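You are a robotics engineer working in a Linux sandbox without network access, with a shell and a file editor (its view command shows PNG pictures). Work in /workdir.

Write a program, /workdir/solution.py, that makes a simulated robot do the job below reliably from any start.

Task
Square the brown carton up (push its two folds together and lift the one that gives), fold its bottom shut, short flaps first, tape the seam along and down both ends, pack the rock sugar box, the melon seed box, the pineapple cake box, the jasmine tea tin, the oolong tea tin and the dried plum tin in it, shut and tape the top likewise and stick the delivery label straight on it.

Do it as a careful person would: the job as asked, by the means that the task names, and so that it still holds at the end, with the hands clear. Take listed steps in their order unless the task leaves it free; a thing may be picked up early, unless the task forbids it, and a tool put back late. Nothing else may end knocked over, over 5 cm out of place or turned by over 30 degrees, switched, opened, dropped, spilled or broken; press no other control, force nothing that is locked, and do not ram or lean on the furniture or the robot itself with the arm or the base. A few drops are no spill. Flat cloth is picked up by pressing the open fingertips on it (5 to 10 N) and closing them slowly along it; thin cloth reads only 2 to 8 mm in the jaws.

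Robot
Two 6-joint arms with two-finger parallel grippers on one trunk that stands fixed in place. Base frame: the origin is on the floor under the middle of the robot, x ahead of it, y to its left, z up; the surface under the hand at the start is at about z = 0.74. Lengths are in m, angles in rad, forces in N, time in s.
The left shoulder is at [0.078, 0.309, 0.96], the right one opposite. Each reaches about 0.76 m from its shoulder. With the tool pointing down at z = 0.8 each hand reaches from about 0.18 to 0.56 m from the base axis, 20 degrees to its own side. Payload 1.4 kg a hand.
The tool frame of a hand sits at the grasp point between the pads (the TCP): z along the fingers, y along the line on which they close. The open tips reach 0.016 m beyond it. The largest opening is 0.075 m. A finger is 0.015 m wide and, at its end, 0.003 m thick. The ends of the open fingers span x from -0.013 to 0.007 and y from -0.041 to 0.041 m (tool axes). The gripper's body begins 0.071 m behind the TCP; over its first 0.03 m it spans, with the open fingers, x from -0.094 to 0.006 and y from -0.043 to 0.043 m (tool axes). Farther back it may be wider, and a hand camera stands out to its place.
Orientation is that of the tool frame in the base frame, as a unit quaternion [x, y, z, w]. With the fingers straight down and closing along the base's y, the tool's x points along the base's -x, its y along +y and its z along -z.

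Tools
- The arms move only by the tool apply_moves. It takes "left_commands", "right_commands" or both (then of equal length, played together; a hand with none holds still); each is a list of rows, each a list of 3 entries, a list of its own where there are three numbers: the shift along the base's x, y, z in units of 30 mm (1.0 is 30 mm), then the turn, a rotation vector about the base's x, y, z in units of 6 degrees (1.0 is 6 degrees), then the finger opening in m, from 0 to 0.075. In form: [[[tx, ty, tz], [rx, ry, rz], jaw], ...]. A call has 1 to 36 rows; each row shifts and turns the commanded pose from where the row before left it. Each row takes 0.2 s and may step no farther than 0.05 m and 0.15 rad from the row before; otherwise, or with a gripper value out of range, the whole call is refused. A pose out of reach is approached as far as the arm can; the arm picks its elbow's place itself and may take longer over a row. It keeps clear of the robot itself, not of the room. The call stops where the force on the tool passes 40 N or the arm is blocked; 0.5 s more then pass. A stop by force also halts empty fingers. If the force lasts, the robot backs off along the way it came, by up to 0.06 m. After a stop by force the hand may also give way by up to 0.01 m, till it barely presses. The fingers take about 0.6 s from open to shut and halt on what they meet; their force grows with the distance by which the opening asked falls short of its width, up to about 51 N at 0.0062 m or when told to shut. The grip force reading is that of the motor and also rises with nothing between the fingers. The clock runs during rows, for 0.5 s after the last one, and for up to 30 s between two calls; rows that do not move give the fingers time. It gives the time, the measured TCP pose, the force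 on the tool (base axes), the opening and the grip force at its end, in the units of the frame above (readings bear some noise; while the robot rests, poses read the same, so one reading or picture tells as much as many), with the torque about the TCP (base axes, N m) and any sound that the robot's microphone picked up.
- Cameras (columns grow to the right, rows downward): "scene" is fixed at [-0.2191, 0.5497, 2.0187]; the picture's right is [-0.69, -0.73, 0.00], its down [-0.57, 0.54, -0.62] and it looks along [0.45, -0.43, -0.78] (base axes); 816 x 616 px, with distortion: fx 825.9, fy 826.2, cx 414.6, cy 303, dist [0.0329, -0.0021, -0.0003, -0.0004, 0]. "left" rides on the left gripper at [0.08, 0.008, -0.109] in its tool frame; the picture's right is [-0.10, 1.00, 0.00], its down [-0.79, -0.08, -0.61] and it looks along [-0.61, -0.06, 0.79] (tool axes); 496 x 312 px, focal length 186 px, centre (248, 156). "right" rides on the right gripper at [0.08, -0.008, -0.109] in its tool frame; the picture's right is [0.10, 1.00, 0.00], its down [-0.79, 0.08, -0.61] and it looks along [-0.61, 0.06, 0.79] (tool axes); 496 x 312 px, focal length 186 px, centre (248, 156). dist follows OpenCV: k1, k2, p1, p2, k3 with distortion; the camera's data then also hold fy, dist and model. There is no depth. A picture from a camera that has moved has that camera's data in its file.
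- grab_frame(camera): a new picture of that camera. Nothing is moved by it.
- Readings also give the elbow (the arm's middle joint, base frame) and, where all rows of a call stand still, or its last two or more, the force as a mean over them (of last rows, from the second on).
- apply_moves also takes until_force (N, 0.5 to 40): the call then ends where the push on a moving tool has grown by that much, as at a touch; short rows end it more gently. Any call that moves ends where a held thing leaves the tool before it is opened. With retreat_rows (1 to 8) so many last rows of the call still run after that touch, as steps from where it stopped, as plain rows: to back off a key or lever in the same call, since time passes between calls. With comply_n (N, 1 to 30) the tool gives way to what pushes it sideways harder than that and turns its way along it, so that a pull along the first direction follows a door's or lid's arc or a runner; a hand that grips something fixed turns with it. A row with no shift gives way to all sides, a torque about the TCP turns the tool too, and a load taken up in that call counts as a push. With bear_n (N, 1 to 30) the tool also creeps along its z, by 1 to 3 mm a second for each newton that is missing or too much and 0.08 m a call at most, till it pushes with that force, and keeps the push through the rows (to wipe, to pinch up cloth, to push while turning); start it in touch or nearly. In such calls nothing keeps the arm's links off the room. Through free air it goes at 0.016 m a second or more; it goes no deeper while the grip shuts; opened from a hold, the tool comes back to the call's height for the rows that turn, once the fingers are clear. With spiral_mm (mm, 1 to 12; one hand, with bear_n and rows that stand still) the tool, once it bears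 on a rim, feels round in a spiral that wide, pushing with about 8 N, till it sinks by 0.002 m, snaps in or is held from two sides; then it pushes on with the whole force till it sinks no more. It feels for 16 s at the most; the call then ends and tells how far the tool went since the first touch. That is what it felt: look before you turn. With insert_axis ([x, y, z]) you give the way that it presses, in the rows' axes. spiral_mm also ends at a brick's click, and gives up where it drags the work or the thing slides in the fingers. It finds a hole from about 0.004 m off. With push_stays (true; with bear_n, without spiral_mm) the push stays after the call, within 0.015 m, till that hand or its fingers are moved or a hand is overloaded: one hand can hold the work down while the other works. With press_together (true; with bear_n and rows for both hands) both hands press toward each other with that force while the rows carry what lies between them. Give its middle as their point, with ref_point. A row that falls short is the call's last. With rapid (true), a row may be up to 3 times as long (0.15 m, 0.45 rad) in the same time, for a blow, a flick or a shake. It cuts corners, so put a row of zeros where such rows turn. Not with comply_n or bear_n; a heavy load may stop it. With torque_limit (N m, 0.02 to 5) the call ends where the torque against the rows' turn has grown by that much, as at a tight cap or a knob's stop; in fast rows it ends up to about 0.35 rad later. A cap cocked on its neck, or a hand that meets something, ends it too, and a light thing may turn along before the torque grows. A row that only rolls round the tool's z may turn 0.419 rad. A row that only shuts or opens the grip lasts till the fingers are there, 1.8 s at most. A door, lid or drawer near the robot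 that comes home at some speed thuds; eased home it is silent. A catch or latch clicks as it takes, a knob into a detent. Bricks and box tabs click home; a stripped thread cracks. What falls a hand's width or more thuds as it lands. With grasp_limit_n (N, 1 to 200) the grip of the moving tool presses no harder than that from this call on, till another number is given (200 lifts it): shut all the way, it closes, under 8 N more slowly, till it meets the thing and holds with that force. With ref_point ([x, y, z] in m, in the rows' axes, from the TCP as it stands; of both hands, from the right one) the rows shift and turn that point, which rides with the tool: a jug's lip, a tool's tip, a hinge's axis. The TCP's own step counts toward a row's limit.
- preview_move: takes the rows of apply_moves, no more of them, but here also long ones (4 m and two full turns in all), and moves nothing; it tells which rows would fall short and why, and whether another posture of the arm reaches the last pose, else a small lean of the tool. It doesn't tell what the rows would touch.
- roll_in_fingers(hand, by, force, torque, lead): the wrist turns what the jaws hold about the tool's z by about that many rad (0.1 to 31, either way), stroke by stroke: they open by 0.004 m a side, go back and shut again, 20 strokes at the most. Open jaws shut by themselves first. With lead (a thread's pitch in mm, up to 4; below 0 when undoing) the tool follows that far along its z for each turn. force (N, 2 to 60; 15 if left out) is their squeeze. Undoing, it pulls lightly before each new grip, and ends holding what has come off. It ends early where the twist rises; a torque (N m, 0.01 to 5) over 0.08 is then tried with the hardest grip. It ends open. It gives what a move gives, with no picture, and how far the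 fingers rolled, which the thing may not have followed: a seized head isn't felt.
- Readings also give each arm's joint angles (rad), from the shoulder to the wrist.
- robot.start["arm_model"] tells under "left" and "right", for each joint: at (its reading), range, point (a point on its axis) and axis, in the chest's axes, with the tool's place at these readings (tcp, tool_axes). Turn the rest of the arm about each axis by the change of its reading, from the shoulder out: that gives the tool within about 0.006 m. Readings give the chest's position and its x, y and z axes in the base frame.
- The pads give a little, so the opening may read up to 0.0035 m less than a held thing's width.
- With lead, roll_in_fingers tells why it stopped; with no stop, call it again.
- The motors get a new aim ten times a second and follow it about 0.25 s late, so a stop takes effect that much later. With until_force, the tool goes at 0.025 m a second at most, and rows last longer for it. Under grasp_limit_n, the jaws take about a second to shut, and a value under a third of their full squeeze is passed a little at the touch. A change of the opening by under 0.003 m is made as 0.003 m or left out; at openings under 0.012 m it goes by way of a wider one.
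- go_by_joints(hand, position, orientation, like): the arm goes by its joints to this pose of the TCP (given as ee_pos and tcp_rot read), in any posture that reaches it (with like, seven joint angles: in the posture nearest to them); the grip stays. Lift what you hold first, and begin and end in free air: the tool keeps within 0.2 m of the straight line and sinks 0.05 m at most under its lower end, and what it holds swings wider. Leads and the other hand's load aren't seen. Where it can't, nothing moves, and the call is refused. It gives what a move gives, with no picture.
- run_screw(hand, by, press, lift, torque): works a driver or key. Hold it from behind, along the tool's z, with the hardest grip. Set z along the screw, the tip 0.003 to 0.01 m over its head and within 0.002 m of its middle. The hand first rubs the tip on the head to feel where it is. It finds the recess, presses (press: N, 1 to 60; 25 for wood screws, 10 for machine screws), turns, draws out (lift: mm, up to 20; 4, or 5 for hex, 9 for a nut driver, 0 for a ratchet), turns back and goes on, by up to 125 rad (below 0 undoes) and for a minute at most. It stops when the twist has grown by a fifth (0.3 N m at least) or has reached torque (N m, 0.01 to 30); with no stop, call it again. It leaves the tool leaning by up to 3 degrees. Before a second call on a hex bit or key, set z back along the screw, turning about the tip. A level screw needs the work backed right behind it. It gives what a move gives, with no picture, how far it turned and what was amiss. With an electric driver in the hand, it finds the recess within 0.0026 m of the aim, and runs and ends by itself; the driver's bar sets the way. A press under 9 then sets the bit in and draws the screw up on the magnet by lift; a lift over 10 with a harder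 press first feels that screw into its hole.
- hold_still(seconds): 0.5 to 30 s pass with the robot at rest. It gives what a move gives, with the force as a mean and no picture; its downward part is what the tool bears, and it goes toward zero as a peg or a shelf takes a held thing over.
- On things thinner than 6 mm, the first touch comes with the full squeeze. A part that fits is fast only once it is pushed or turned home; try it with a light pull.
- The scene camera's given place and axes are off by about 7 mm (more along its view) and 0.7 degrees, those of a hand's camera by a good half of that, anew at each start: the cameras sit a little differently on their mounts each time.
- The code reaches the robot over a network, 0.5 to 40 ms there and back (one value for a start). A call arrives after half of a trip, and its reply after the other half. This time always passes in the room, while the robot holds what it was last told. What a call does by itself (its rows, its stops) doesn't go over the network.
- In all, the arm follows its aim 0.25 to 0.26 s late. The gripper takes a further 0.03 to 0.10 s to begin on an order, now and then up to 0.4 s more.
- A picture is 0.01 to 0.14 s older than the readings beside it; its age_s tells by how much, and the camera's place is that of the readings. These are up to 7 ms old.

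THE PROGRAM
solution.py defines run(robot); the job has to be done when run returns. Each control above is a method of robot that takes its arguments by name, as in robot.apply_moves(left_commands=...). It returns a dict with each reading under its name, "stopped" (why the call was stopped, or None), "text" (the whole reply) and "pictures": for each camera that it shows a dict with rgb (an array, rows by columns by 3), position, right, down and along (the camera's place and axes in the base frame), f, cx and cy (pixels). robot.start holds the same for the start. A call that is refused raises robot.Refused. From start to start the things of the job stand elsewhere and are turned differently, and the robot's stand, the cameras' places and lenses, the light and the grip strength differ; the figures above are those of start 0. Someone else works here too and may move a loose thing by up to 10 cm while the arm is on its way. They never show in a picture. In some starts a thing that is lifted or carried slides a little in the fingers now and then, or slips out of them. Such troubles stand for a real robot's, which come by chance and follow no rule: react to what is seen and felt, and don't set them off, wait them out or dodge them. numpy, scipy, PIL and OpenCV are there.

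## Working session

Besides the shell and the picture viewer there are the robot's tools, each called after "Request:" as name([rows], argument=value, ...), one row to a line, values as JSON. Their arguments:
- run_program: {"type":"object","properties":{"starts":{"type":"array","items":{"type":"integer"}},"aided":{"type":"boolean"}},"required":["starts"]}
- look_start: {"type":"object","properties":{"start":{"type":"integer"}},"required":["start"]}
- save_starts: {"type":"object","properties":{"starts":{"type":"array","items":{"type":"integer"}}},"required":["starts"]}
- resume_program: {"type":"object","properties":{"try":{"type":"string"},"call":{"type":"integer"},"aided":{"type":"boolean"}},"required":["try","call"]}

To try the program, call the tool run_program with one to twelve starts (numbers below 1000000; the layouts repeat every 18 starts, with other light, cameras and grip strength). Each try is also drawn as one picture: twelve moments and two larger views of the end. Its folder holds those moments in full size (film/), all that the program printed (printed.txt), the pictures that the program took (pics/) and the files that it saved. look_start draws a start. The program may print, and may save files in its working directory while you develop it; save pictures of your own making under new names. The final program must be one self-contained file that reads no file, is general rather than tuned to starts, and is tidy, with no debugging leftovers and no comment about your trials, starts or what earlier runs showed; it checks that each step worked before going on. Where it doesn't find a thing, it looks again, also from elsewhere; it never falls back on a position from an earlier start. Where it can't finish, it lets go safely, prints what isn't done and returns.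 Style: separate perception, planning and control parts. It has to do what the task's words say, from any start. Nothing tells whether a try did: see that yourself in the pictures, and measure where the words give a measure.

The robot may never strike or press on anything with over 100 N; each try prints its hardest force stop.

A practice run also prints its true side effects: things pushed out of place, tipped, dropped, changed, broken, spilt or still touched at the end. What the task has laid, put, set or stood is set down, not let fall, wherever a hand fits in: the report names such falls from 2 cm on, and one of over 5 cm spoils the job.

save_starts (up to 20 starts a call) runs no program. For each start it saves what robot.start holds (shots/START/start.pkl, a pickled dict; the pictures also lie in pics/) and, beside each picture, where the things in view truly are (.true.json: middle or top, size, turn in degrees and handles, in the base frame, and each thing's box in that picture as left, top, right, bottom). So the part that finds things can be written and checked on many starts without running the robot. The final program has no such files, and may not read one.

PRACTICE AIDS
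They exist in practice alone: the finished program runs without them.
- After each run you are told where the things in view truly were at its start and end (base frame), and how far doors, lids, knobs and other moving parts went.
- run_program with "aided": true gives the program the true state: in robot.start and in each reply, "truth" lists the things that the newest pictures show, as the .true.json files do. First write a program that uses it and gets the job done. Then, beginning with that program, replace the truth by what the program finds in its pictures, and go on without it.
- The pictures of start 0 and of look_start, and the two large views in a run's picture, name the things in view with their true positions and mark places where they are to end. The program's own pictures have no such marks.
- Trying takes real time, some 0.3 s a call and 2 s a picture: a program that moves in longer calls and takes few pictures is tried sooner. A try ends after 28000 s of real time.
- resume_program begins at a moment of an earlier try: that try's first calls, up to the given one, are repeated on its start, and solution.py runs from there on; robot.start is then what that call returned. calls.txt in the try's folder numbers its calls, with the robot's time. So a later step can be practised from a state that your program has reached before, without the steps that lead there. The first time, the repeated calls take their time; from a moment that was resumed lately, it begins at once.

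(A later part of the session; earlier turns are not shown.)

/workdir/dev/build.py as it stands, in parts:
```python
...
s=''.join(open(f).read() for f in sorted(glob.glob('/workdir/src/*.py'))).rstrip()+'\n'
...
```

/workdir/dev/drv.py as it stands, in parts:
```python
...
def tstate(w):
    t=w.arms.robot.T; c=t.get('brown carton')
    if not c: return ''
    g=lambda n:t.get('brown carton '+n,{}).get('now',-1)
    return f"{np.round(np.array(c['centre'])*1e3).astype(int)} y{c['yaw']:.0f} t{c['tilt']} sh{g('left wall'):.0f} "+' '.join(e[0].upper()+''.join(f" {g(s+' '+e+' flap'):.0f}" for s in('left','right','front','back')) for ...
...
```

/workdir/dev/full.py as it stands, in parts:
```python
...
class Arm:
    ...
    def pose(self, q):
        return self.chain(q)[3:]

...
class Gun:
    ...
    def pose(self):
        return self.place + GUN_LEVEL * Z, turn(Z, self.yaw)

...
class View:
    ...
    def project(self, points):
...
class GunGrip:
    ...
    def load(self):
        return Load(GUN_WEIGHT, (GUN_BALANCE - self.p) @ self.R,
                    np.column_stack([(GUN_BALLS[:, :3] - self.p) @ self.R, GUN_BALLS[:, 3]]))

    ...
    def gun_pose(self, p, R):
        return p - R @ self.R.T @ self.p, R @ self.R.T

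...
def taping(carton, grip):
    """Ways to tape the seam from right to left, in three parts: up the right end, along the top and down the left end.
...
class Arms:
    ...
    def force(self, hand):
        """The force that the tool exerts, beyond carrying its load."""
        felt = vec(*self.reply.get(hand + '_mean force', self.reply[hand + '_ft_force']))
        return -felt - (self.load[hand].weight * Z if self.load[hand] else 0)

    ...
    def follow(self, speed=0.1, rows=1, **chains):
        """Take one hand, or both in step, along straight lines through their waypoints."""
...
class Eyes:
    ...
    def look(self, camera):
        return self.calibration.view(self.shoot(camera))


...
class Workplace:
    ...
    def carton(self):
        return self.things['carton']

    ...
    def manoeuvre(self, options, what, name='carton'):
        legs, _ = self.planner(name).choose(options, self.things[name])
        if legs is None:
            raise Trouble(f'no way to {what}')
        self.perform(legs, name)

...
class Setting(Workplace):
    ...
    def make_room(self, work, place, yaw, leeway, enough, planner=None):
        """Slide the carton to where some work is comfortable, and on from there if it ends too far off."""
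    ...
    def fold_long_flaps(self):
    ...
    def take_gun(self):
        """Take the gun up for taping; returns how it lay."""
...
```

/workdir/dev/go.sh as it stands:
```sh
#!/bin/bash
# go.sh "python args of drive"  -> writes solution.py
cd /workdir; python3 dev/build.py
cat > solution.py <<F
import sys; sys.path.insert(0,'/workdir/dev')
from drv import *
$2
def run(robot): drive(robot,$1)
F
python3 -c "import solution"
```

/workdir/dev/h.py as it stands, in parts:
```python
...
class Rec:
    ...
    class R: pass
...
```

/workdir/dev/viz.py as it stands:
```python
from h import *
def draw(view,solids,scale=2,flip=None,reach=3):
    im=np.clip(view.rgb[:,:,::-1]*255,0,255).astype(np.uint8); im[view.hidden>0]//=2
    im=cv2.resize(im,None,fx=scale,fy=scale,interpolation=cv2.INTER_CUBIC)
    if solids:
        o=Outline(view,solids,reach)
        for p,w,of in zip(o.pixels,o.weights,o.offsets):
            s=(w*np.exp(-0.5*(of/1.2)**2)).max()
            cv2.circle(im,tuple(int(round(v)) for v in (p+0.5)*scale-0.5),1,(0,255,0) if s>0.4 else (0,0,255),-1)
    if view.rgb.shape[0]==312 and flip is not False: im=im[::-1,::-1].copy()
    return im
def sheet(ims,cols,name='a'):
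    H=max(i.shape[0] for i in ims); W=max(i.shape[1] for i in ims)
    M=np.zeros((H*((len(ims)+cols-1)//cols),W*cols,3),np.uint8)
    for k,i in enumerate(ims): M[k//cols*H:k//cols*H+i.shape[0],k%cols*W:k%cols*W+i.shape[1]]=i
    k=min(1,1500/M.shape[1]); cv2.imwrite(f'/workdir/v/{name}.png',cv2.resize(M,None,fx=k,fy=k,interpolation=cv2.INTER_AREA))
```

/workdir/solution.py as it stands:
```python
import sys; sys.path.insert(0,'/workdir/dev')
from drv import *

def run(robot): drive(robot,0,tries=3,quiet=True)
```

Request:
run_program(starts=[37,38,39,41,42,43,45,47], aided=true)

```text
start 37: the program ran to its end; ended at 182 s after 79 calls; force stops 0; side effects: none; picture: runs/096_start37/film.png
truly, at the start (base frame, m): brown carton middle [0.411, -0.16, 0.742], turned -114.0 degrees; rock sugar box middle [0.599, 0.136, 0.758], turned -101.0 degrees; brown carton inside top [0.371, -0.141, 0.818], turned -114.0 degrees; melon seed box middle [0.479, 0.181, 0.759], turned 26.0 degrees; pineapple cake box middle [0.694, 0.06, 0.755], turned 163.0 degrees; jasmine tea tin middle [0.327, 0.125, 0.76], turned 53.0 degrees; oolong tea tin middle [0.43, 0.081, 0.76], turned -174.0 degrees; dried plum tin middle [0.57, 0.036, 0.757], turned 80.0 degrees; delivery label middle [0.633, -0.088, 0.815], turned -98.0 degrees; brown carton front bottom flap middle [0.33, -0.124, 0.742], turned to 0.0 degrees (shut 90.0, open 0.0); brown carton left bottom flap middle [0.348, -0.093, 0.748], turned to 0.0 degrees (shut 90.0, open 0.0); brown carton back bottom flap middle [0.269, -0.261, 0.751], turned to 0.0 degrees (shut 90.0, open 0.0); brown carton left wall middle [0.426, -0.127, 0.748], turned to 2.0 degrees (shut 90.0, open 0.0); brown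 carton back wall middle [0.351, -0.297, 0.751], turned to 178.0 degrees (shut 90.0, open 0.0); brown carton left top flap middle [0.503, -0.162, 0.748], turned to 0.0 degrees (shut 90.0, open 0.0); brown carton front top flap middle [0.493, -0.196, 0.742], turned to 0.0 degrees (shut 90.0, open 0.0)
truly, at the end (base frame, m): brown carton middle [0.407, -0.126, 0.742], turned -112.0 degrees; rock sugar box middle [0.599, 0.136, 0.758], turned -101.0 degrees; brown carton inside top [0.366, -0.11, 0.818], turned -112.0 degrees; melon seed box middle [0.479, 0.181, 0.759], turned 26.0 degrees; pineapple cake box middle [0.694, 0.06, 0.755], turned 163.0 degrees; jasmine tea tin middle [0.327, 0.125, 0.76], turned 53.0 degrees; oolong tea tin middle [0.43, 0.081, 0.76], turned -174.0 degrees; dried plum tin middle [0.57, 0.036, 0.757], turned 80.0 degrees; delivery label middle [0.633, -0.088, 0.815], turned -98.0 degrees; brown carton left wall middle [0.42, -0.093, 0.748], turned to 2.0 degrees (shut 90.0, open 0.0); brown carton right wall middle [0.339, -0.298, 0.744], turned to 2.0 degrees (shut 90.0, open 0.0); brown carton left bottom flap middle [0.341, -0.062, 0.748], turned to 0.0 degrees (shut 90.0, open 0.0); brown carton right bottom flap middle [0.26, -0.267, 0.744], turned to -0.0 degrees (shut 90.0, open 0.0); brown carton back wall middle [0.352, -0.265, 0.751], turned to 178.0 degrees (shut 90.0, open 0.0); brown carton left top flap middle [0.499, -0.124, 0.748], turned to 0.0 degrees (shut 90.0, open 0.0); brown carton back bottom flap middle [0.27, -0.233, 0.751], turned to 0.0 degrees (shut 90.0, open 0.0)
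truly, parts that move: brown carton front bottom flap turns from 90 (shut) to 0 (open) degrees: 0 at the start, 0 to 0 on the way, 0 at the end; brown carton left bottom flap turns from 90 (shut) to 0 (open) degrees: 0 at the start, 0 to 0 on the way, 0 at the end; brown carton back bottom flap turns from 90 (shut) to 0 (open) degrees: 0 at the start, 0 to 0 on the way, 0 at the end; brown carton left wall turns from 90 (shut) to 0 (open) degrees: 2 at the start, 2 to 2 on the way, 2 at the end; brown carton back wall turns from 90 (shut) to 0 (open) degrees: 178 at the start, 178 to 178 on the way, 178 at the end; brown carton left top flap turns from 90 (shut) to 0 (open) degrees: 0 at the start, 0 to 0 on the way, 0 at the end; brown carton front top flap turns from 90 (shut) to 0 (open) degrees: 0 at the start, 0 to 0 on the way, 0 at the end; brown carton back top flap turns from 90 (shut) to 0 (open) degrees: 0 at the start, 0 to 0 on the way, 0 at the end
TROUBLE in 1 right hand out of reach, approached as far as the arm can: row 5 (row 5: the arm would meet the robot's body | perform:2426 < manoeuvre:2447 < square_up:2608 call 79 recovered at [51, 65]

start 38: the program ran to its end; ended at 648 s after 270 calls; force stops 0; side effects: none; picture: runs/096_start38/film.png
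truly, at the start (base frame, m): brown carton middle [0.414, -0.255, 0.742], turned -70.0 degrees; rock sugar box middle [0.398, 0.015, 0.758], turned 84.0 degrees; brown carton inside top [0.372, -0.271, 0.818], turned -70.0 degrees; melon seed box middle [0.569, -0.056, 0.759], turned -124.0 degrees; pineapple cake box middle [0.7, -0.083, 0.755], turned -158.0 degrees; jasmine tea tin middle [0.486, 0.099, 0.76], turned -179.0 degrees; oolong tea tin middle [0.661, 0.047, 0.76], turned 134.0 degrees; dried plum tin middle [0.457, -0.059, 0.757], turned 82.0 degrees; delivery label middle [0.649, -0.212, 0.815], turned -95.0 degrees; brown carton front bottom flap middle [0.331, -0.286, 0.742], turned to 0.0 degrees (shut 90.0, open 0.0); brown carton left bottom flap middle [0.322, -0.252, 0.748], turned to 0.0 degrees (shut 90.0, open 0.0); brown carton back bottom flap middle [0.383, -0.427, 0.751], turned to 0.0 degrees (shut 90.0, open 0.0); brown carton left wall middle [0.402, -0.223, 0.748], turned to 2.0 degrees (shut 90.0, open 0.0); brown carton back wall middle [0.466, -0.396, 0.751], turned to 178.0 degrees (shut 90.0, open 0.0); brown carton left top flap middle [0.482, -0.193, 0.748], turned to 0.0 degrees (shut 90.0, open 0.0); brown carton front top flap middle [0.497, -0.225, 0.742], turned to 0.0 degrees (shut 90.0, open 0.0)
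truly, at the end (base frame, m): brown carton middle [0.335, -0.214, 0.866], turned -50.0 degrees; rock sugar box middle [0.398, 0.015, 0.758], turned 84.0 degrees; brown carton inside top [0.394, -0.165, 0.911], turned -50.0 degrees; melon seed box middle [0.569, -0.056, 0.759], turned -124.0 degrees; pineapple cake box middle [0.7, -0.083, 0.755], turned -158.0 degrees; jasmine tea tin middle [0.486, 0.099, 0.76], turned -179.0 degrees; oolong tea tin middle [0.661, 0.047, 0.76], turned 134.0 degrees; dried plum tin middle [0.457, -0.059, 0.757], turned 82.0 degrees; delivery label middle [0.649, -0.212, 0.815], turned -95.0 degrees; red tape gun middle [0.663, -0.497, 0.769], turned 92.0 degrees; brown carton right wall middle [0.466, -0.251, 0.866], turned to 89.7 degrees (shut 90.0, open 0.0); long post middle [0.469, -0.871, 0.827], turned 90.0 degrees; long post middle [0.519, -0.871, 0.827], turned 90.0 degrees; carton leaflet middle [0.801, -0.538, 0.873], turned -94.0 degrees; long post middle [0.569, -0.871, 0.827], turned 90.0 degrees; brown carton right bottom flap middle [0.442, -0.221, 0.916], turned to 85.8 degrees (shut 90.0, open 0.0)
truly, parts that move: brown carton front bottom flap turns from 90 (shut) to 0 (open) degrees: 0 at the start, -1.6 to 74.4 on the way, 41 at the end; brown carton left bottom flap turns from 90 (shut) to 0 (open) degrees: 0 at the start, 0 to 159.3 on the way, 95.3 at the end; brown carton back bottom flap turns from 90 (shut) to 0 (open) degrees: 0 at the start, -1.5 to 72.8 on the way, 37.3 at the end; brown carton left wall turns from 90 (shut) to 0 (open) degrees: 2 at the start, 2 to 135 on the way, 89.7 at the end; brown carton back wall turns from 90 (shut) to 0 (open) degrees: 178 at the start, 45 to 178 on the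 way, 90.3 at the end; brown carton left top flap turns from 90 (shut) to 0 (open) degrees: 0 at the start, -0.7 to 0 on the way, -0.4 at the end; brown carton front top flap turns from 90 (shut) to 0 (open) degrees: 0 at the start, -5.9 to 0 on the way, -0 at the end; brown carton back top flap turns from 90 (shut) to 0 (open) degrees: 0 at the start, 0 to 1.5 on the way, 1.5 at the end
TROUBLE in 4 no way to take the tape gun | gun_staging:1908 < take_gun:2656 < tape:2696 call 270 recovered at [238, 259]

start 39: the program ran to its end; ended at 942 s after 409 calls; force stops 0; side effects: none; picture: runs/096_start39/film.png
truly, at the start (base frame, m): brown carton middle [0.397, -0.244, 0.742], turned -83.0 degrees; rock sugar box middle [0.328, 0.072, 0.758], turned -166.0 degrees; brown carton inside top [0.352, -0.249, 0.818], turned -83.0 degrees; melon seed box middle [0.606, 0.113, 0.759], turned 10.0 degrees; pineapple cake box middle [0.278, 0.156, 0.755], turned 96.0 degrees; jasmine tea tin middle [0.472, 0.11, 0.76], turned -86.0 degrees; oolong tea tin middle [0.4, -0.057, 0.76], turned 161.0 degrees; dried plum tin middle [0.507, 0.02, 0.757], turned -114.0 degrees; delivery label middle [0.669, -0.085, 0.815], turned -70.0 degrees; brown carton front bottom flap middle [0.309, -0.255, 0.742], turned to 0.0 degrees (shut 90.0, open 0.0); brown carton left bottom flap middle [0.308, -0.219, 0.748], turned to 0.0 degrees (shut 90.0, open 0.0); brown carton left wall middle [0.392, -0.209, 0.748], turned to 2.0 degrees (shut 90.0, open 0.0); brown carton back wall middle [0.415, -0.392, 0.751], turned to 178.0 degrees (shut 90.0, open 0.0); brown carton back bottom flap middle [0.327, -0.403, 0.751], turned to 0.0 degrees (shut 90.0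, open 0.0); brown carton left top flap middle [0.477, -0.198, 0.748], turned to 0.0 degrees (shut 90.0, open 0.0); brown carton front top flap middle [0.485, -0.233, 0.742], turned to 0.0 degrees (shut 90.0, open 0.0)
truly, at the end (base frame, m): brown carton middle [0.329, -0.27, 0.866], turned -46.0 degrees; rock sugar box middle [0.328, 0.072, 0.758], turned -166.0 degrees; brown carton inside top [0.384, -0.216, 0.911], turned -46.0 degrees; melon seed box middle [0.606, 0.113, 0.759], turned 10.0 degrees; pineapple cake box middle [0.278, 0.156, 0.755], turned 96.0 degrees; jasmine tea tin middle [0.472, 0.11, 0.76], turned -86.0 degrees; oolong tea tin middle [0.4, -0.057, 0.76], turned 161.0 degrees; dried plum tin middle [0.507, 0.02, 0.757], turned -114.0 degrees; delivery label middle [0.669, -0.085, 0.815], turned -70.0 degrees; red tape gun middle [0.442, -0.643, 0.769], turned 31.0 degrees; long post middle [0.419, -0.821, 0.827], turned 90.0 degrees; long post middle [0.469, -0.821, 0.827], turned 90.0 degrees; long post middle [0.519, -0.821, 0.827], turned 90.0 degrees; post block middle [0.444, -0.845, 0.755], turned -90.0 degrees; copper valve needle middle [0.369, -0.869, 0.805], turned 90.0 degrees; short post middle [0.419, -0.869, 0.791], turned 90.0 degrees
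truly, parts that move: brown carton front bottom flap turns from 90 (shut) to 0 (open) degrees: 0 at the start, -0.3 to 90.3 on the way, 90.2 at the end; brown carton left bottom flap turns from 90 (shut) to 0 (open) degrees: 0 at the start, 0 to 160.2 on the way, 96 at the end; brown carton left wall turns from 90 (shut) to 0 (open) degrees: 2 at the start, 2 to 135 on the way, 90 at the end; brown carton back wall turns from 90 (shut) to 0 (open) degrees: 178 at the start, 45 to 178 on the way, 90 at the end; brown carton back bottom flap turns from 90 (shut) to 0 (open) degrees: 0 at the start, -0.5 to 90.3 on the way, 90.3 at the end; brown carton left top flap turns from 90 (shut) to 0 (open) degrees: 0 at the start, 0 to 0 on the way, 0 at the end; brown carton front top flap turns from 90 (shut) to 0 (open) degrees: 0 at the start, -0.7 to 1.6 on the way, 1.1 at the end; brown carton right bottom flap turns from 90 (shut) to 0 (open) degrees: -0 at the start, -0 to 140.6 on the way, 90 at the end
TROUBLE in 4 the right hand is not where it should be | perform:2433 < manoeuvre:2447 < tape:2699 call 409 recovered at [262, 336]

start 41: the program ran to its end; ended at 924 s after 381 calls; force stops 0; side effects: none; picture: runs/096_start41/film.png
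truly, at the start (base frame, m): brown carton middle [0.442, -0.226, 0.742], turned -98.0 degrees; rock sugar box middle [0.34, 0.131, 0.758], turned 131.0 degrees; brown carton inside top [0.398, -0.22, 0.818], turned -98.0 degrees; melon seed box middle [0.671, 0.105, 0.759], turned 12.0 degrees; pineapple cake box middle [0.577, -0.005, 0.755], turned -168.0 degrees; jasmine tea tin middle [0.458, 0.103, 0.76], turned -96.0 degrees; oolong tea tin middle [0.459, -0.027, 0.76], turned 47.0 degrees; dried plum tin middle [0.367, 0.01, 0.757], turned -178.0 degrees; delivery label middle [0.679, -0.152, 0.815], turned -82.0 degrees; brown carton left bottom flap middle [0.363, -0.18, 0.748], turned to 0.0 degrees (shut 90.0, open 0.0); brown carton front bottom flap middle [0.354, -0.214, 0.742], turned to 0.0 degrees (shut 90.0, open 0.0); brown carton left wall middle [0.447, -0.191, 0.748], turned to 2.0 degrees (shut 90.0, open 0.0); brown carton back bottom flap middle [0.333, -0.362, 0.751], turned to 0.0 degrees (shut 90.0, open 0.0); brown carton back wall middle [0.421, -0.375, 0.751], turned to 178.0 degrees (shut 90.0, open 0.0); brown carton left top flap middle [0.531, -0.203, 0.748], turned to 0.0 degrees (shut 90.0, open 0.0); brown carton front top flap middle [0.53, -0.239, 0.742], turned to 0.0 degrees (shut 90.0, open 0.0)
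truly, at the end (base frame, m): brown carton middle [0.39, -0.223, 0.866], turned -41.0 degrees; rock sugar box middle [0.34, 0.131, 0.758], turned 131.0 degrees; brown carton inside top [0.44, -0.164, 0.911], turned -41.0 degrees; melon seed box middle [0.671, 0.105, 0.759], turned 12.0 degrees; pineapple cake box middle [0.577, -0.005, 0.755], turned -168.0 degrees; jasmine tea tin middle [0.458, 0.103, 0.76], turned -96.0 degrees; oolong tea tin middle [0.459, -0.027, 0.76], turned 47.0 degrees; dried plum tin middle [0.367, 0.01, 0.757], turned -178.0 degrees; delivery label middle [0.679, -0.152, 0.815], turned -82.0 degrees; red tape gun middle [0.538, -0.519, 0.769], turned 44.0 degrees; long post middle [0.519, -0.821, 0.827], turned 90.0 degrees; long post middle [0.469, -0.821, 0.827], turned 90.0 degrees; long post middle [0.569, -0.821, 0.827], turned 90.0 degrees; post block middle [0.494, -0.845, 0.755], turned -90.0 degrees; short post middle [0.519, -0.869, 0.791], turned 90.0 degrees; short post middle [0.469, -0.869, 0.791], turned 90.0 degrees
truly, parts that move: brown carton left bottom flap turns from 90 (shut) to 0 (open) degrees: 0 at the start, 0 to 154.7 on the way, 92.5 at the end; brown carton front bottom flap turns from 90 (shut) to 0 (open) degrees: 0 at the start, -2.2 to 90.3 on the way, 90.3 at the end; brown carton left wall turns from 90 (shut) to 0 (open) degrees: 2 at the start, 2 to 135 on the way, 89.9 at the end; brown carton back bottom flap turns from 90 (shut) to 0 (open) degrees: 0 at the start, -0.9 to 90.3 on the way, 90.3 at the end; brown carton back wall turns from 90 (shut) to 0 (open) degrees: 178 at the start, 45 to 178 on the way, 90.1 at the end; brown carton left top flap turns from 90 (shut) to 0 (open) degrees: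 0 at the start, 0 to 0 on the way, 0 at the end; brown carton front top flap turns from 90 (shut) to 0 (open) degrees: 0 at the start, -1.5 to 0.8 on the way, -0.7 at the end; brown carton back top flap turns from 90 (shut) to 0 (open) degrees: 0 at the start, 0 to 1.4 on the way, 1.4 at the end
TROUBLE in 4 the right hand is not where it should be | perform:2433 < manoeuvre:2447 < tape:2699 call 381 recovered at [252, 309]

start 42: the program ran to its end; ended at 722 s after 319 calls; force stops 0; side effects: none; picture: runs/096_start42/film.png
truly, at the start (base frame, m): brown carton middle [0.45, -0.204, 0.742], turned -71.0 degrees; rock sugar box middle [0.365, 0.137, 0.758], turned -10.0 degrees; brown carton inside top [0.408, -0.219, 0.818], turned -71.0 degrees; melon seed box middle [0.485, 0.147, 0.759], turned 136.0 degrees; pineapple cake box middle [0.649, 0.107, 0.755], turned -103.0 degrees; jasmine tea tin middle [0.415, 0.01, 0.76], turned 158.0 degrees; oolong tea tin middle [0.76, 0.069, 0.76], turned -36.0 degrees; dried plum tin middle [0.538, -0.003, 0.757], turned 33.0 degrees; delivery label middle [0.656, -0.058, 0.815], turned -97.0 degrees; brown carton left bottom flap middle [0.358, -0.198, 0.748], turned to 0.0 degrees (shut 90.0, open 0.0); brown carton front bottom flap middle [0.366, -0.233, 0.742], turned to 0.0 degrees (shut 90.0, open 0.0); brown carton left wall middle [0.439, -0.171, 0.748], turned to 2.0 degrees (shut 90.0, open 0.0); brown carton back bottom flap middle [0.414, -0.375, 0.751], turned to 0.0 degrees (shut 90.0, open 0.0); brown carton back wall middle [0.498, -0.346, 0.751], turned to 178.0 degrees (shut 90.0, open 0.0); brown carton left top flap middle [0.519, -0.144, 0.748], turned to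 0.0 degrees (shut 90.0, open 0.0); brown carton front top flap middle [0.534, -0.176, 0.742], turned to 0.0 degrees (shut 90.0, open 0.0)
truly, at the end (base frame, m): brown carton middle [0.386, -0.205, 0.866], turned -42.0 degrees; rock sugar box middle [0.365, 0.137, 0.758], turned -10.0 degrees; brown carton inside top [0.438, -0.147, 0.911], turned -42.0 degrees; melon seed box middle [0.485, 0.147, 0.759], turned 136.0 degrees; pineapple cake box middle [0.649, 0.107, 0.755], turned -103.0 degrees; jasmine tea tin middle [0.407, 0.029, 0.76], turned 145.0 degrees; oolong tea tin middle [0.76, 0.069, 0.76], turned -36.0 degrees; dried plum tin middle [0.538, -0.003, 0.757], turned 33.0 degrees; delivery label middle [0.656, -0.058, 0.815], turned -97.0 degrees; red tape gun middle [0.631, -0.584, 0.769], turned 64.0 degrees; long post middle [0.569, -0.821, 0.827], turned 90.0 degrees; long post middle [0.469, -0.821, 0.827], turned 90.0 degrees; post block middle [0.494, -0.845, 0.755], turned -90.0 degrees; short post middle [0.569, -0.869, 0.791], turned 90.0 degrees; carton leaflet middle [0.843, -0.471, 0.873], turned -94.0 degrees; short post middle [0.469, -0.869, 0.791], turned 90.0 degrees
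truly, parts that move: brown carton left bottom flap turns from 90 (shut) to 0 (open) degrees: 0 at the start, 0 to 150.5 on the way, 90.1 at the end; brown carton front bottom flap turns from 90 (shut) to 0 (open) degrees: 0 at the start, -1.8 to 74 on the way, 41.2 at the end; brown carton left wall turns from 90 (shut) to 0 (open) degrees: 2 at the start, 2 to 92.4 on the way, 89.8 at the end; brown carton back bottom flap turns from 90 (shut) to 0 (open) degrees: 0 at the start, -2.5 to 73.6 on the way, 40.7 at the end; brown carton back wall turns from 90 (shut) to 0 (open) degrees: 178 at the start, 45 to 178 on the way, 90.2 at the end; brown carton left top flap turns from 90 (shut) to 0 (open) degrees: 0 at the start, 0 to 0.4 on the way, 0.4 at the end; brown carton front top flap turns from 90 (shut) to 0 (open) degrees: 0 at the start, -1.4 to 1.5 on the way, 0.7 at the end; brown carton back top flap turns from 90 (shut) to 0 (open) degrees: 0 at the start, 0 to 1.6 on the way, 1.4 at the end
TROUBLE in 4 stopped in row 7 (right hand): the held thing left the tool | by_joints:2301 < travel_to:2403 < travel:2406 < perform:2431 < manoeuvre:2447 < tape:2699 call 319 recovered at [230, 282]

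start 43: the program ran to its end; ended at 312 s after 125 calls; force stops 0; side effects: none; picture: runs/096_start43/film.png
truly, at the start (base frame, m): rock sugar box middle [0.37, -0.022, 0.758], turned -61.0 degrees; brown carton inside top [0.359, -0.277, 0.818], turned -53.0 degrees; melon seed box middle [0.412, 0.075, 0.759], turned 80.0 degrees; pineapple cake box middle [0.662, 0.065, 0.755], turned -30.0 degrees; jasmine tea tin middle [0.476, -0.026, 0.76], turned -159.0 degrees; oolong tea tin middle [0.632, -0.031, 0.76], turned 165.0 degrees; dried plum tin middle [0.524, 0.093, 0.757], turned -80.0 degrees; delivery label middle [0.644, -0.188, 0.815], turned -77.0 degrees; brown carton left bottom flap middle [0.306, -0.273, 0.748], turned to 0.0 degrees (shut 90.0, open 0.0); brown carton front bottom flap middle [0.324, -0.304, 0.742], turned to 0.0 degrees (shut 90.0, open 0.0); brown carton left wall middle [0.373, -0.222, 0.748], turned to 2.0 degrees (shut 90.0, open 0.0); brown carton back bottom flap middle [0.414, -0.424, 0.751], turned to 0.0 degrees (shut 90.0, open 0.0); brown carton back wall middle [0.485, -0.37, 0.751], turned to 178.0 degrees (shut 90.0, open 0.0); brown carton left top flap middle [0.441, -0.171, 0.748], turned to 0.0 degrees (shut 90.0, open 0.0); brown carton front top flap middle [0.466, -0.197, 0.742], turned to 0.0 degrees (shut 90.0, open 0.0); brown carton back top flap middle [0.556, -0.317, 0.751], turned to -0.0 degrees (shut 90.0, open 0.0)
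truly, at the end (base frame, m): rock sugar box middle [0.37, -0.013, 0.758], turned -69.0 degrees; brown carton inside top [0.376, -0.156, 0.818], turned -92.0 degrees; melon seed box middle [0.412, 0.075, 0.759], turned 80.0 degrees; pineapple cake box middle [0.662, 0.065, 0.755], turned -30.0 degrees; jasmine tea tin middle [0.537, -0.025, 0.76], turned -152.0 degrees; oolong tea tin middle [0.632, -0.031, 0.76], turned 165.0 degrees; dried plum tin middle [0.524, 0.093, 0.757], turned -80.0 degrees; delivery label middle [0.644, -0.188, 0.815], turned -77.0 degrees
truly, parts that move: brown carton left bottom flap turns from 90 (shut) to 0 (open) degrees: 0 at the start, -0.1 to 0.1 on the way, -0.1 at the end; brown carton front bottom flap turns from 90 (shut) to 0 (open) degrees: 0 at the start, 0 to 1.2 on the way, 0.6 at the end; brown carton left wall turns from 90 (shut) to 0 (open) degrees: 2 at the start, 2 to 77.1 on the way, 5 at the end; brown carton back bottom flap turns from 90 (shut) to 0 (open) degrees: 0 at the start, 0 to 0 on the way, 0 at the end; brown carton back wall turns from 90 (shut) to 0 (open) degrees: 178 at the start, 102.9 to 178 on the way, 175 at the end; brown carton left top flap turns from 90 (shut) to 0 (open) degrees: 0 at the start, 0 to 0 on the way, -0 at the end; brown carton front top flap turns from 90 (shut) to 0 (open) degrees: 0 at the start, 0 to 0.7 on the way, 0.5 at the end; brown carton back top flap turns from 90 (shut) to 0 (open) degrees: -0 at the start, -0 to -0 on the way, -0 at the end
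TROUBLE in 1 no way to square the carton up | manoeuvre:2446 < square_up:2608 call 125 recovered at [54, 67]

start 45: the program ran to its end; ended at 735 s after 306 calls; force stops 0; side effects: none; picture: runs/096_start45/film.png
truly, at the start (base frame, m): brown carton middle [0.438, -0.205, 0.742], turned -92.0 degrees; rock sugar box middle [0.369, 0.158, 0.758], turned 89.0 degrees; brown carton inside top [0.394, -0.203, 0.818], turned -92.0 degrees; melon seed box middle [0.369, -0.014, 0.759], turned 85.0 degrees; pineapple cake box middle [0.613, 0.055, 0.755], turned 53.0 degrees; jasmine tea tin middle [0.488, 0.055, 0.76], turned -156.0 degrees; oolong tea tin middle [0.712, -0.004, 0.76], turned -34.0 degrees; dried plum tin middle [0.511, -0.03, 0.757], turned -9.0 degrees; delivery label middle [0.653, -0.222, 0.815], turned -92.0 degrees; brown carton front bottom flap middle [0.349, -0.201, 0.742], turned to 0.0 degrees (shut 90.0, open 0.0); brown carton left bottom flap middle [0.355, -0.166, 0.748], turned to 0.0 degrees (shut 90.0, open 0.0); brown carton back bottom flap middle [0.343, -0.351, 0.751], turned to 0.0 degrees (shut 90.0, open 0.0); brown carton left wall middle [0.44, -0.169, 0.748], turned to 2.0 degrees (shut 90.0, open 0.0); brown carton back wall middle [0.432, -0.354, 0.751], turned to 178.0 degrees (shut 90.0, open 0.0); brown carton right bottom flap middle [0.346, -0.386, 0.744], turned to -0.0 degrees (shut 90.0, open 0.0); brown carton right wall middle [0.431, -0.39, 0.744], turned to 2.0 degrees (shut 90.0, open 0.0)
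truly, at the end (base frame, m): brown carton middle [0.399, -0.224, 0.866], turned -43.0 degrees; rock sugar box middle [0.369, 0.158, 0.758], turned 89.0 degrees; brown carton inside top [0.451, -0.167, 0.911], turned -43.0 degrees; pineapple cake box middle [0.613, 0.055, 0.755], turned 53.0 degrees; jasmine tea tin middle [0.488, 0.055, 0.76], turned -156.0 degrees; oolong tea tin middle [0.712, -0.004, 0.76], turned -34.0 degrees; dried plum tin middle [0.511, -0.03, 0.757], turned -9.0 degrees; delivery label middle [0.653, -0.222, 0.815], turned -92.0 degrees; red tape gun middle [0.444, -0.57, 0.769], turned 28.0 degrees; long post middle [0.469, -0.821, 0.827], turned 90.0 degrees; long post middle [0.519, -0.821, 0.827], turned 90.0 degrees; copper valve needle middle [0.419, -0.869, 0.805], turned 90.0 degrees; post block middle [0.494, -0.845, 0.755], turned -90.0 degrees; long post middle [0.569, -0.821, 0.827], turned 90.0 degrees; short post middle [0.469, -0.869, 0.791], turned 90.0 degrees; short post middle [0.519, -0.869, 0.791], turned 90.0 degrees
truly, parts that move: brown carton front bottom flap turns from 90 (shut) to 0 (open) degrees: 0 at the start, 0 to 74.1 on the way, 41.3 at the end; brown carton left bottom flap turns from 90 (shut) to 0 (open) degrees: 0 at the start, 0 to 154.9 on the way, 92.7 at the end; brown carton back bottom flap turns from 90 (shut) to 0 (open) degrees: 0 at the start, -3.7 to 74 on the way, 39.8 at the end; brown carton left wall turns from 90 (shut) to 0 (open) degrees: 2 at the start, 2 to 135 on the way, 92.4 at the end; brown carton back wall turns from 90 (shut) to 0 (open) degrees: 178 at the start, 45 to 178 on the way, 87.6 at the end; brown carton right bottom flap turns from 90 (shut) to 0 (open) degrees: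 -0 at the start, -0 to 137.6 on the way, 88.5 at the end; brown carton right wall turns from 90 (shut) to 0 (open) degrees: 2 at the start, 2 to 135 on the way, 92.4 at the end; brown carton left top flap turns from 90 (shut) to 0 (open) degrees: 0 at the start, -0.2 to 1.4 on the way, 1.2 at the end
TROUBLE in 4 the tape does not come off the roll | perform:2437 < manoeuvre:2447 < tape:2699 call 306 recovered at [136, 252]

start 47: the program ran to its end; ended at 850 s after 357 calls; force stops 0; side effects: none; picture: runs/096_start47/film.png
truly, at the start (base frame, m): brown carton middle [0.386, -0.183, 0.742], turned -104.0 degrees; rock sugar box middle [0.285, 0.217, 0.758], turned 1.0 degrees; brown carton inside top [0.343, -0.172, 0.818], turned -104.0 degrees; melon seed box middle [0.474, 0.027, 0.759], turned 14.0 degrees; pineapple cake box middle [0.512, 0.194, 0.755], turned -158.0 degrees; jasmine tea tin middle [0.353, 0.089, 0.76], turned 28.0 degrees; oolong tea tin middle [0.66, 0.014, 0.76], turned -2.0 degrees; dried plum tin middle [0.558, 0.087, 0.757], turned -28.0 degrees; delivery label middle [0.579, -0.09, 0.815], turned -90.0 degrees; brown carton left wall middle [0.395, -0.149, 0.748], turned to 2.0 degrees (shut 90.0, open 0.0); brown carton left bottom flap middle [0.312, -0.128, 0.748], turned to 0.0 degrees (shut 90.0, open 0.0); brown carton front bottom flap middle [0.3, -0.161, 0.742], turned to 0.0 degrees (shut 90.0, open 0.0); brown carton left top flap middle [0.477, -0.169, 0.748], turned to 0.0 degrees (shut 90.0, open 0.0); brown carton front top flap middle [0.472, -0.204, 0.742], turned to 0.0 degrees (shut 90.0, open 0.0); brown carton back wall middle [0.35, -0.328, 0.751], turned to 178.0 degrees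 (shut 90.0, open 0.0); brown carton back bottom flap middle [0.264, -0.307, 0.751], turned to 0.0 degrees (shut 90.0, open 0.0)
truly, at the end (base frame, m): brown carton middle [0.365, -0.227, 0.866], turned -44.0 degrees; rock sugar box middle [0.285, 0.217, 0.758], turned 1.0 degrees; brown carton inside top [0.418, -0.171, 0.911], turned -44.0 degrees; melon seed box middle [0.474, 0.027, 0.759], turned 14.0 degrees; pineapple cake box middle [0.512, 0.194, 0.755], turned -158.0 degrees; jasmine tea tin middle [0.353, 0.089, 0.76], turned 28.0 degrees; oolong tea tin middle [0.66, 0.014, 0.76], turned -2.0 degrees; dried plum tin middle [0.558, 0.087, 0.757], turned -28.0 degrees; delivery label middle [0.579, -0.09, 0.815], turned -90.0 degrees; red tape gun middle [0.371, -0.553, 0.769], turned 17.0 degrees; long post middle [0.369, -0.771, 0.827], turned 90.0 degrees; long post middle [0.419, -0.771, 0.827], turned 90.0 degrees; long post middle [0.469, -0.771, 0.827], turned 90.0 degrees; post block middle [0.394, -0.795, 0.755], turned -90.0 degrees; copper valve needle middle [0.319, -0.819, 0.805], turned 90.0 degrees; short post middle [0.369, -0.819, 0.791], turned 90.0 degrees
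truly, parts that move: brown carton left wall turns from 90 (shut) to 0 (open) degrees: 2 at the start, 2 to 135 on the way, 89.5 at the end; brown carton left bottom flap turns from 90 (shut) to 0 (open) degrees: 0 at the start, 0 to 158.3 on the way, 94.9 at the end; brown carton front bottom flap turns from 90 (shut) to 0 (open) degrees: 0 at the start, -0.5 to 90.3 on the way, 90.3 at the end; brown carton left top flap turns from 90 (shut) to 0 (open) degrees: 0 at the start, 0 to 0 on the way, 0 at the end; brown carton front top flap turns from 90 (shut) to 0 (open) degrees: 0 at the start, -1.1 to 0.6 on the way, 0.5 at the end; brown carton back wall turns from 90 (shut) to 0 (open) degrees: 178 at the start, 45 to 178 on the way, 90.5 at the end; brown carton back bottom flap turns from 90 (shut) to 0 (open) degrees: 0 at the start, -1.5 to 90.3 on the way, 90.3 at the end; brown carton back top flap turns from 90 (shut) to 0 (open) degrees: 0 at the start, 0 to 1.5 on the way, 0.7 at the end
TROUBLE in 4 the tape does not come off the roll | perform:2437 < manoeuvre:2447 < tape:2699 call 357 recovered at [225, 294]
```

```bash
cd /workdir; for s in 37 38 39 41 42 43 45 47; do echo "== $s"; grep -E -A1 "at leg|Trying|TROUBLE" runs/096_start$s/log.txt | grep -vE "^--|recover at" | sed 's/ T -\?[0-9].* -\?[0-9]* \[/ [/; s/perform.*//' | cut -c1-190; done; cat /tmp/dryall.txt | cut -c1-300
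```

```text
== 37
   at leg 2 of 11 [ 407 -126  742] y-112 t0 sh2 B 0 -0 0 0 [ 2. -1.  3.] [2. 1. 8.] 0.0 0.0
Trying again: right hand out of reach, approached as far as the arm can: row 5 (row 5: the arm would meet the robot's body.
   at leg 2 of 11 [ 407 -126  742] y-112 t0 sh2 B 0 -0 0 0 [-2.  1.  0.] [-1.  0.  8.] 0.0 0.0
Trying again: right hand out of reach, approached as far as the arm can: row 5 (row 5: the arm would meet the robot's body.
   at leg 2 of 11 [ 407 -126  742] y-112 t0 sh2 B 0 -0 0 0 [-0. -3.  1.] [-1. -1.  7.] 0.0 0.0
TROUBLE in 1 right hand out of reach, approached as far as the arm can: row 5 (row 5: the arm would meet the robot's body | 
== 38
   at leg 0 of 15 [ 315 -191  866] y-52 t90 sh90 B 95 86 41 37 [-0.  4. 24.] 0.0
Trying again: stopped in row 29 (right hand): the held thing left the tool.
Trying again: no way to take the tape gun.
TROUBLE in 4 no way to take the tape gun | gun_staging:1908 < take_gun:2656 < tape:2696 call 270
== 39
   at leg 12 of 15 [ 335 -265  866] y-46 t90 sh90 B 96 90 90 90 [14. -5. 62.] 0.022
   at leg 1 of 3 [ 330 -269  866] y-46 t90 sh90 B 96 90 90 90 [-10.  -1.  -5.] 0.0499
Trying again: right hand out of reach, approached as far as the arm can: row 1 (row 1: the arm can't take that pose from this posture.
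   at leg 11 of 15 [ 329 -269  866] y-46 t90 sh90 B 96 90 90 90 [-5.  4. -7.] [ 26. -22.  27.] 0.0 0.022
Trying again: the right hand is not where it should be.
   at leg 11 of 15 [ 329 -270  866] y-46 t90 sh90 B 96 90 90 90 [-6.  2. -7.] [ 26. -24.  28.] 0.0 0.022
TROUBLE in 4 the right hand is not where it should be | 
== 41
   at leg 12 of 15 [ 390 -221  866] y-41 t90 sh90 B 93 90 90 90 [ 14. -10.  56.] 0.022
Trying again: the right hand is not where it should be.
   at leg 11 of 15 [ 390 -223  866] y-41 t90 sh90 B 93 90 90 90 [-6.  2. -8.] [ 1.  5. 45.] 0.0 0.022
Trying again: the right hand is not where it should be.
   at leg 12 of 15 [ 390 -222  866] y-41 t90 sh90 B 92 90 90 90 [11. -7. 61.] 0.022
TROUBLE in 4 the right hand is not where it should be | 
== 42
   at leg 4 of 15 [ 397 -192  866] y-43 t90 sh92 B 91 88 41 40 [-16.  -4. -13.] [-5.  0. -1.] 0.0502 0.0217
Trying again: the tape does not come off the roll.
   at leg 4 of 15 [ 400 -188  866] y-44 t90 sh92 B 90 89 55 41 [-14.  -4.  -4.] [-6.  2.  1.] 0.0498 0.0217
Trying again: the tape does not come off the roll.
   at leg 0 of 15 [ 386 -205  866] y-42 t90 sh90 B 90 86 41 41 [ -71. -292. -201.] 0.0
TROUBLE in 4 stopped in row 7 (right hand): the held thing left the tool | by_joints:2301 < travel_to:2403 < travel:2406 < 
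== 43
   at leg 3 of 11 [ 398 -224  781] y-93 t20 sh13 B 0 0 0 0 [-5.  0. -1.] [ -2. -58.  13.] 0.0 0.0
Trying again: the right hand is not where it should be.
Trying again: the carton is not to be seen as it should be.
TROUBLE in 1 no way to square the carton up | manoeuvre:2446 < square_up:2608 call 125
== 45
   at leg 5 of 6 [ 374 -214  866] y-55 t90 sh87 B 93 82 1 -1 [ -1.   4. -46.] 0.0396
Trying again: left hand out of reach, approached as far as the arm can: row 3 (row 3: the arm would meet the other arm.
   at leg 4 of 15 [ 401 -221  866] y-43 t90 sh92 B 93 89 50 40 [-13.  -7.   1.] [-10.   8.   3.] 0.0501 0.0217
Trying again: the tape does not come off the roll.
   at leg 4 of 15 [ 399 -223  866] y-43 t90 sh92 B 93 89 54 40 [-12.  -6.   1.] [-6.  1.  2.] 0.0499 0.0217
TROUBLE in 4 the tape does not come off the roll | 
== 47
   at leg 12 of 15 [ 365 -226  866] y-44 t90 sh90 B 95 90 90 90 [ 16. -16.  48.] 0.0219
Trying again: the right hand is not where it should be.
   at leg 11 of 15 [ 365 -227  866] y-44 t90 sh90 B 95 90 90 90 [-1.  4. -6.] [ 20. -26.  22.] 0.0 0.0218
Trying again: the tape does not come off the roll.
   at leg 11 of 15 [ 365 -227  866] y-44 t90 sh90 B 95 90 90 90 [-1.  3. -6.] [ 19. -25.  21.] 0.0 0.0218
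TROUBLE in 4 the tape does not come off the roll | 
087_start29/0  | n 37 cpu 45
087_start28/0 move carton@.33,-.09,-81=.2; move carton@.47,-.18,-55=.2; take label@.53,.01,-1=.0; TROUBLE no way to take the label in stick_label manoeuvre < lay_label | n 39 cpu 115
087_start30/0 move carton@.47,-.27,-68=.2; move carton@.47,-.27,-39=.0; TROUBLE no way to move the carton in tape manoeuvre < make_room | n 11 cpu 75
087_start31/0  | n 39 cpu 34
087_start33/0  | n 39 cpu 41
087_start36/0  | n 35 cpu 32
080_start21/0 move carton@.44,-.22,-55=.2 | n 40 cpu 44
080_start22/0 fold_short_flaps 78s =0; move carton@.45,-.22,-53=.2; tape seam@.45,-.22,-46=.1; tape 63s =0; move carton@.36,-.25,-50=.2 | n 45 cpu 171
087_start32/0 square carton up@.42,-.28,-76=.1; take label@.58,-.09,0=.2; stick_label 38s =0 | n 36 cpu 75
087_start35/0 square carton up@.33,-.25,-81=.1; take label@.63,-.04,-0=.1; stick_label 75s =0 | n 39 cpu 120
080_start26/0 move carton@.45,-.23,-90=.1; fold left flap@.45,-.15,-76=.2; fold_short_flaps 310s =0; move carton@.45,-.15,-76=.1; tape 38s =0 | n 43 cpu 382
```

```bash
cd /workdir; export OMP_NUM_THREADS=1
cat > dev/tp.py <<'E'
"""taping experiments"""
from drv import *
import viz
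def prep(w,a):
    w.fold_long_flaps()
    planner = w.planner('carton', 'gun'); planner.loads = {LEFT: None, RIGHT: TAPING_GRIP.load()}
    w.make_room(lambda c: [(taping(c, TAPING_GRIP), c)], TAPING_PLACE, -46, 18, 0.45, planner)
def cc(c,p): return np.round(np.array([-(p-c.top())@c.along,(p-c.top())@c.across,(p-c.top())[2]])*1e3).astype(int)
def rol(p,R): g,G=TAPING_GRIP.gun_pose(p,R); return g+G@GUN_ROLLER,round(np.degrees(np.arctan2(-G[2,0],1e-9+np.hypot(*G[:2,0]))))
def trace(w,pics=()):
    a=w.arms; follow=a.follow; n=[0]; w.shots=[]
    def f(speed=0.1,rows=1,**chains):
        for ws in zip(*chains.values()):
            k=len(a.sounds); follow(speed,rows,**{h:[x] for h,x in zip(chains,ws)}); c=w.carton; s=''
            for h,x in zip(chains,ws):
                if h==RIGHT: (p,r),(p0,r0)=rol(*a.pose(h)),rol(x.p,x.R); s+=f' R{cc(c,p0)}{r0} e{cc(c,p)-cc(c,p0)}{r-r0}'
                else: s+=f' L{cc(c,x.p+x.R@TIP)} e{cc(c,a.tip(h))-cc(c,x.p+x.R@TIP)}'
                F=a.force(h); s+=f' F{np.round([-F@c.along,F@c.across,F[2]]).astype(int)}'
            print(n[0],' '.join(s.split()),''.join(x.split('heard')[1][:12] for x in a.sounds[k:]))
            if n[0] in pics: w.shots.append(w.eyes.look(SCENE)); print('   ',tstate(w),gun_err(w))
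            n[0]+=1
    a.follow=f
def gun_err(w):
    t=w.arms.robot.T['red tape gun']; g,G=TAPING_GRIP.gun_pose(*w.arms.pose(RIGHT)); return 'gun e',np.round((t['centre']-g)@G*1e3).astype(int).tolist(),t['tilt']
def sheet(w,size=0.22):
    ims=[]
    for v in w.shots:
        c=v.project(w.carton.top()[None])[0].astype(int); im=(np.clip(v.rgb,0,1)*255).astype(np.uint8); im=np.pad(im,((200,200),(200,200),(0,0)))
        ims.append(cv2.resize(im[c[1]+200-125:c[1]+200+125,c[0]+200-125:c[0]+200+125],(500,500)))
    while len(ims)%3: ims.append(0*ims[0])
    cv2.imwrite('sheet.png',np.vstack([np.hstack(ims[i:i+3]) for i in range(0,len(ims),3)])[:,:,::-1])
    del w.shots
def tape_once(pics):
    def exp(w,a):
        w.gun=w.take_gun(); w.eyes.look(SCENE); print(gun_err(w)); trace(w,pics)
        try: w.manoeuvre(taping(w.carton, TAPING_GRIP), 'tape the seam')
        finally: sheet(w); del a.follow
    return exp
E
grep -E "^[0-9]+ " runs/096_start4[57]/log.txt | cut -c1-80; dev/go.sh "[prep,tape_once((0,1,2,3,4,24,28,38,42,46))],'096_start{s}/3',verbose=0" "from tp import *"
```

```text
runs/096_start45/log.txt:0 survey call 33 cpu 21 cart(-3,4,-0) gun(-3,2,-0) rock
runs/096_start45/log.txt:1 square_up call 69 cpu 8 [ 386 -223  742] y-97 t0 sh92
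runs/096_start45/log.txt:2 stand_up call 83 cpu 1 [ 268 -221  862] y-91 t88 sh91
runs/096_start45/log.txt:3 fold_short_flaps call 130 cpu 2 [ 321 -164  866] y-88
runs/096_start47/log.txt:0 survey call 33 cpu 18 cart(-2,1,1) gun(1,0,1) feed(-2
runs/096_start47/log.txt:1 square_up call 69 cpu 10 [ 362 -179  742] y-95 t0 sh9
runs/096_start47/log.txt:2 stand_up call 96 cpu 2 [ 285 -173  866] y-88 t90 sh92
runs/096_start47/log.txt:3 fold_short_flaps call 132 cpu 2 [ 290 -172  866] y-88
```

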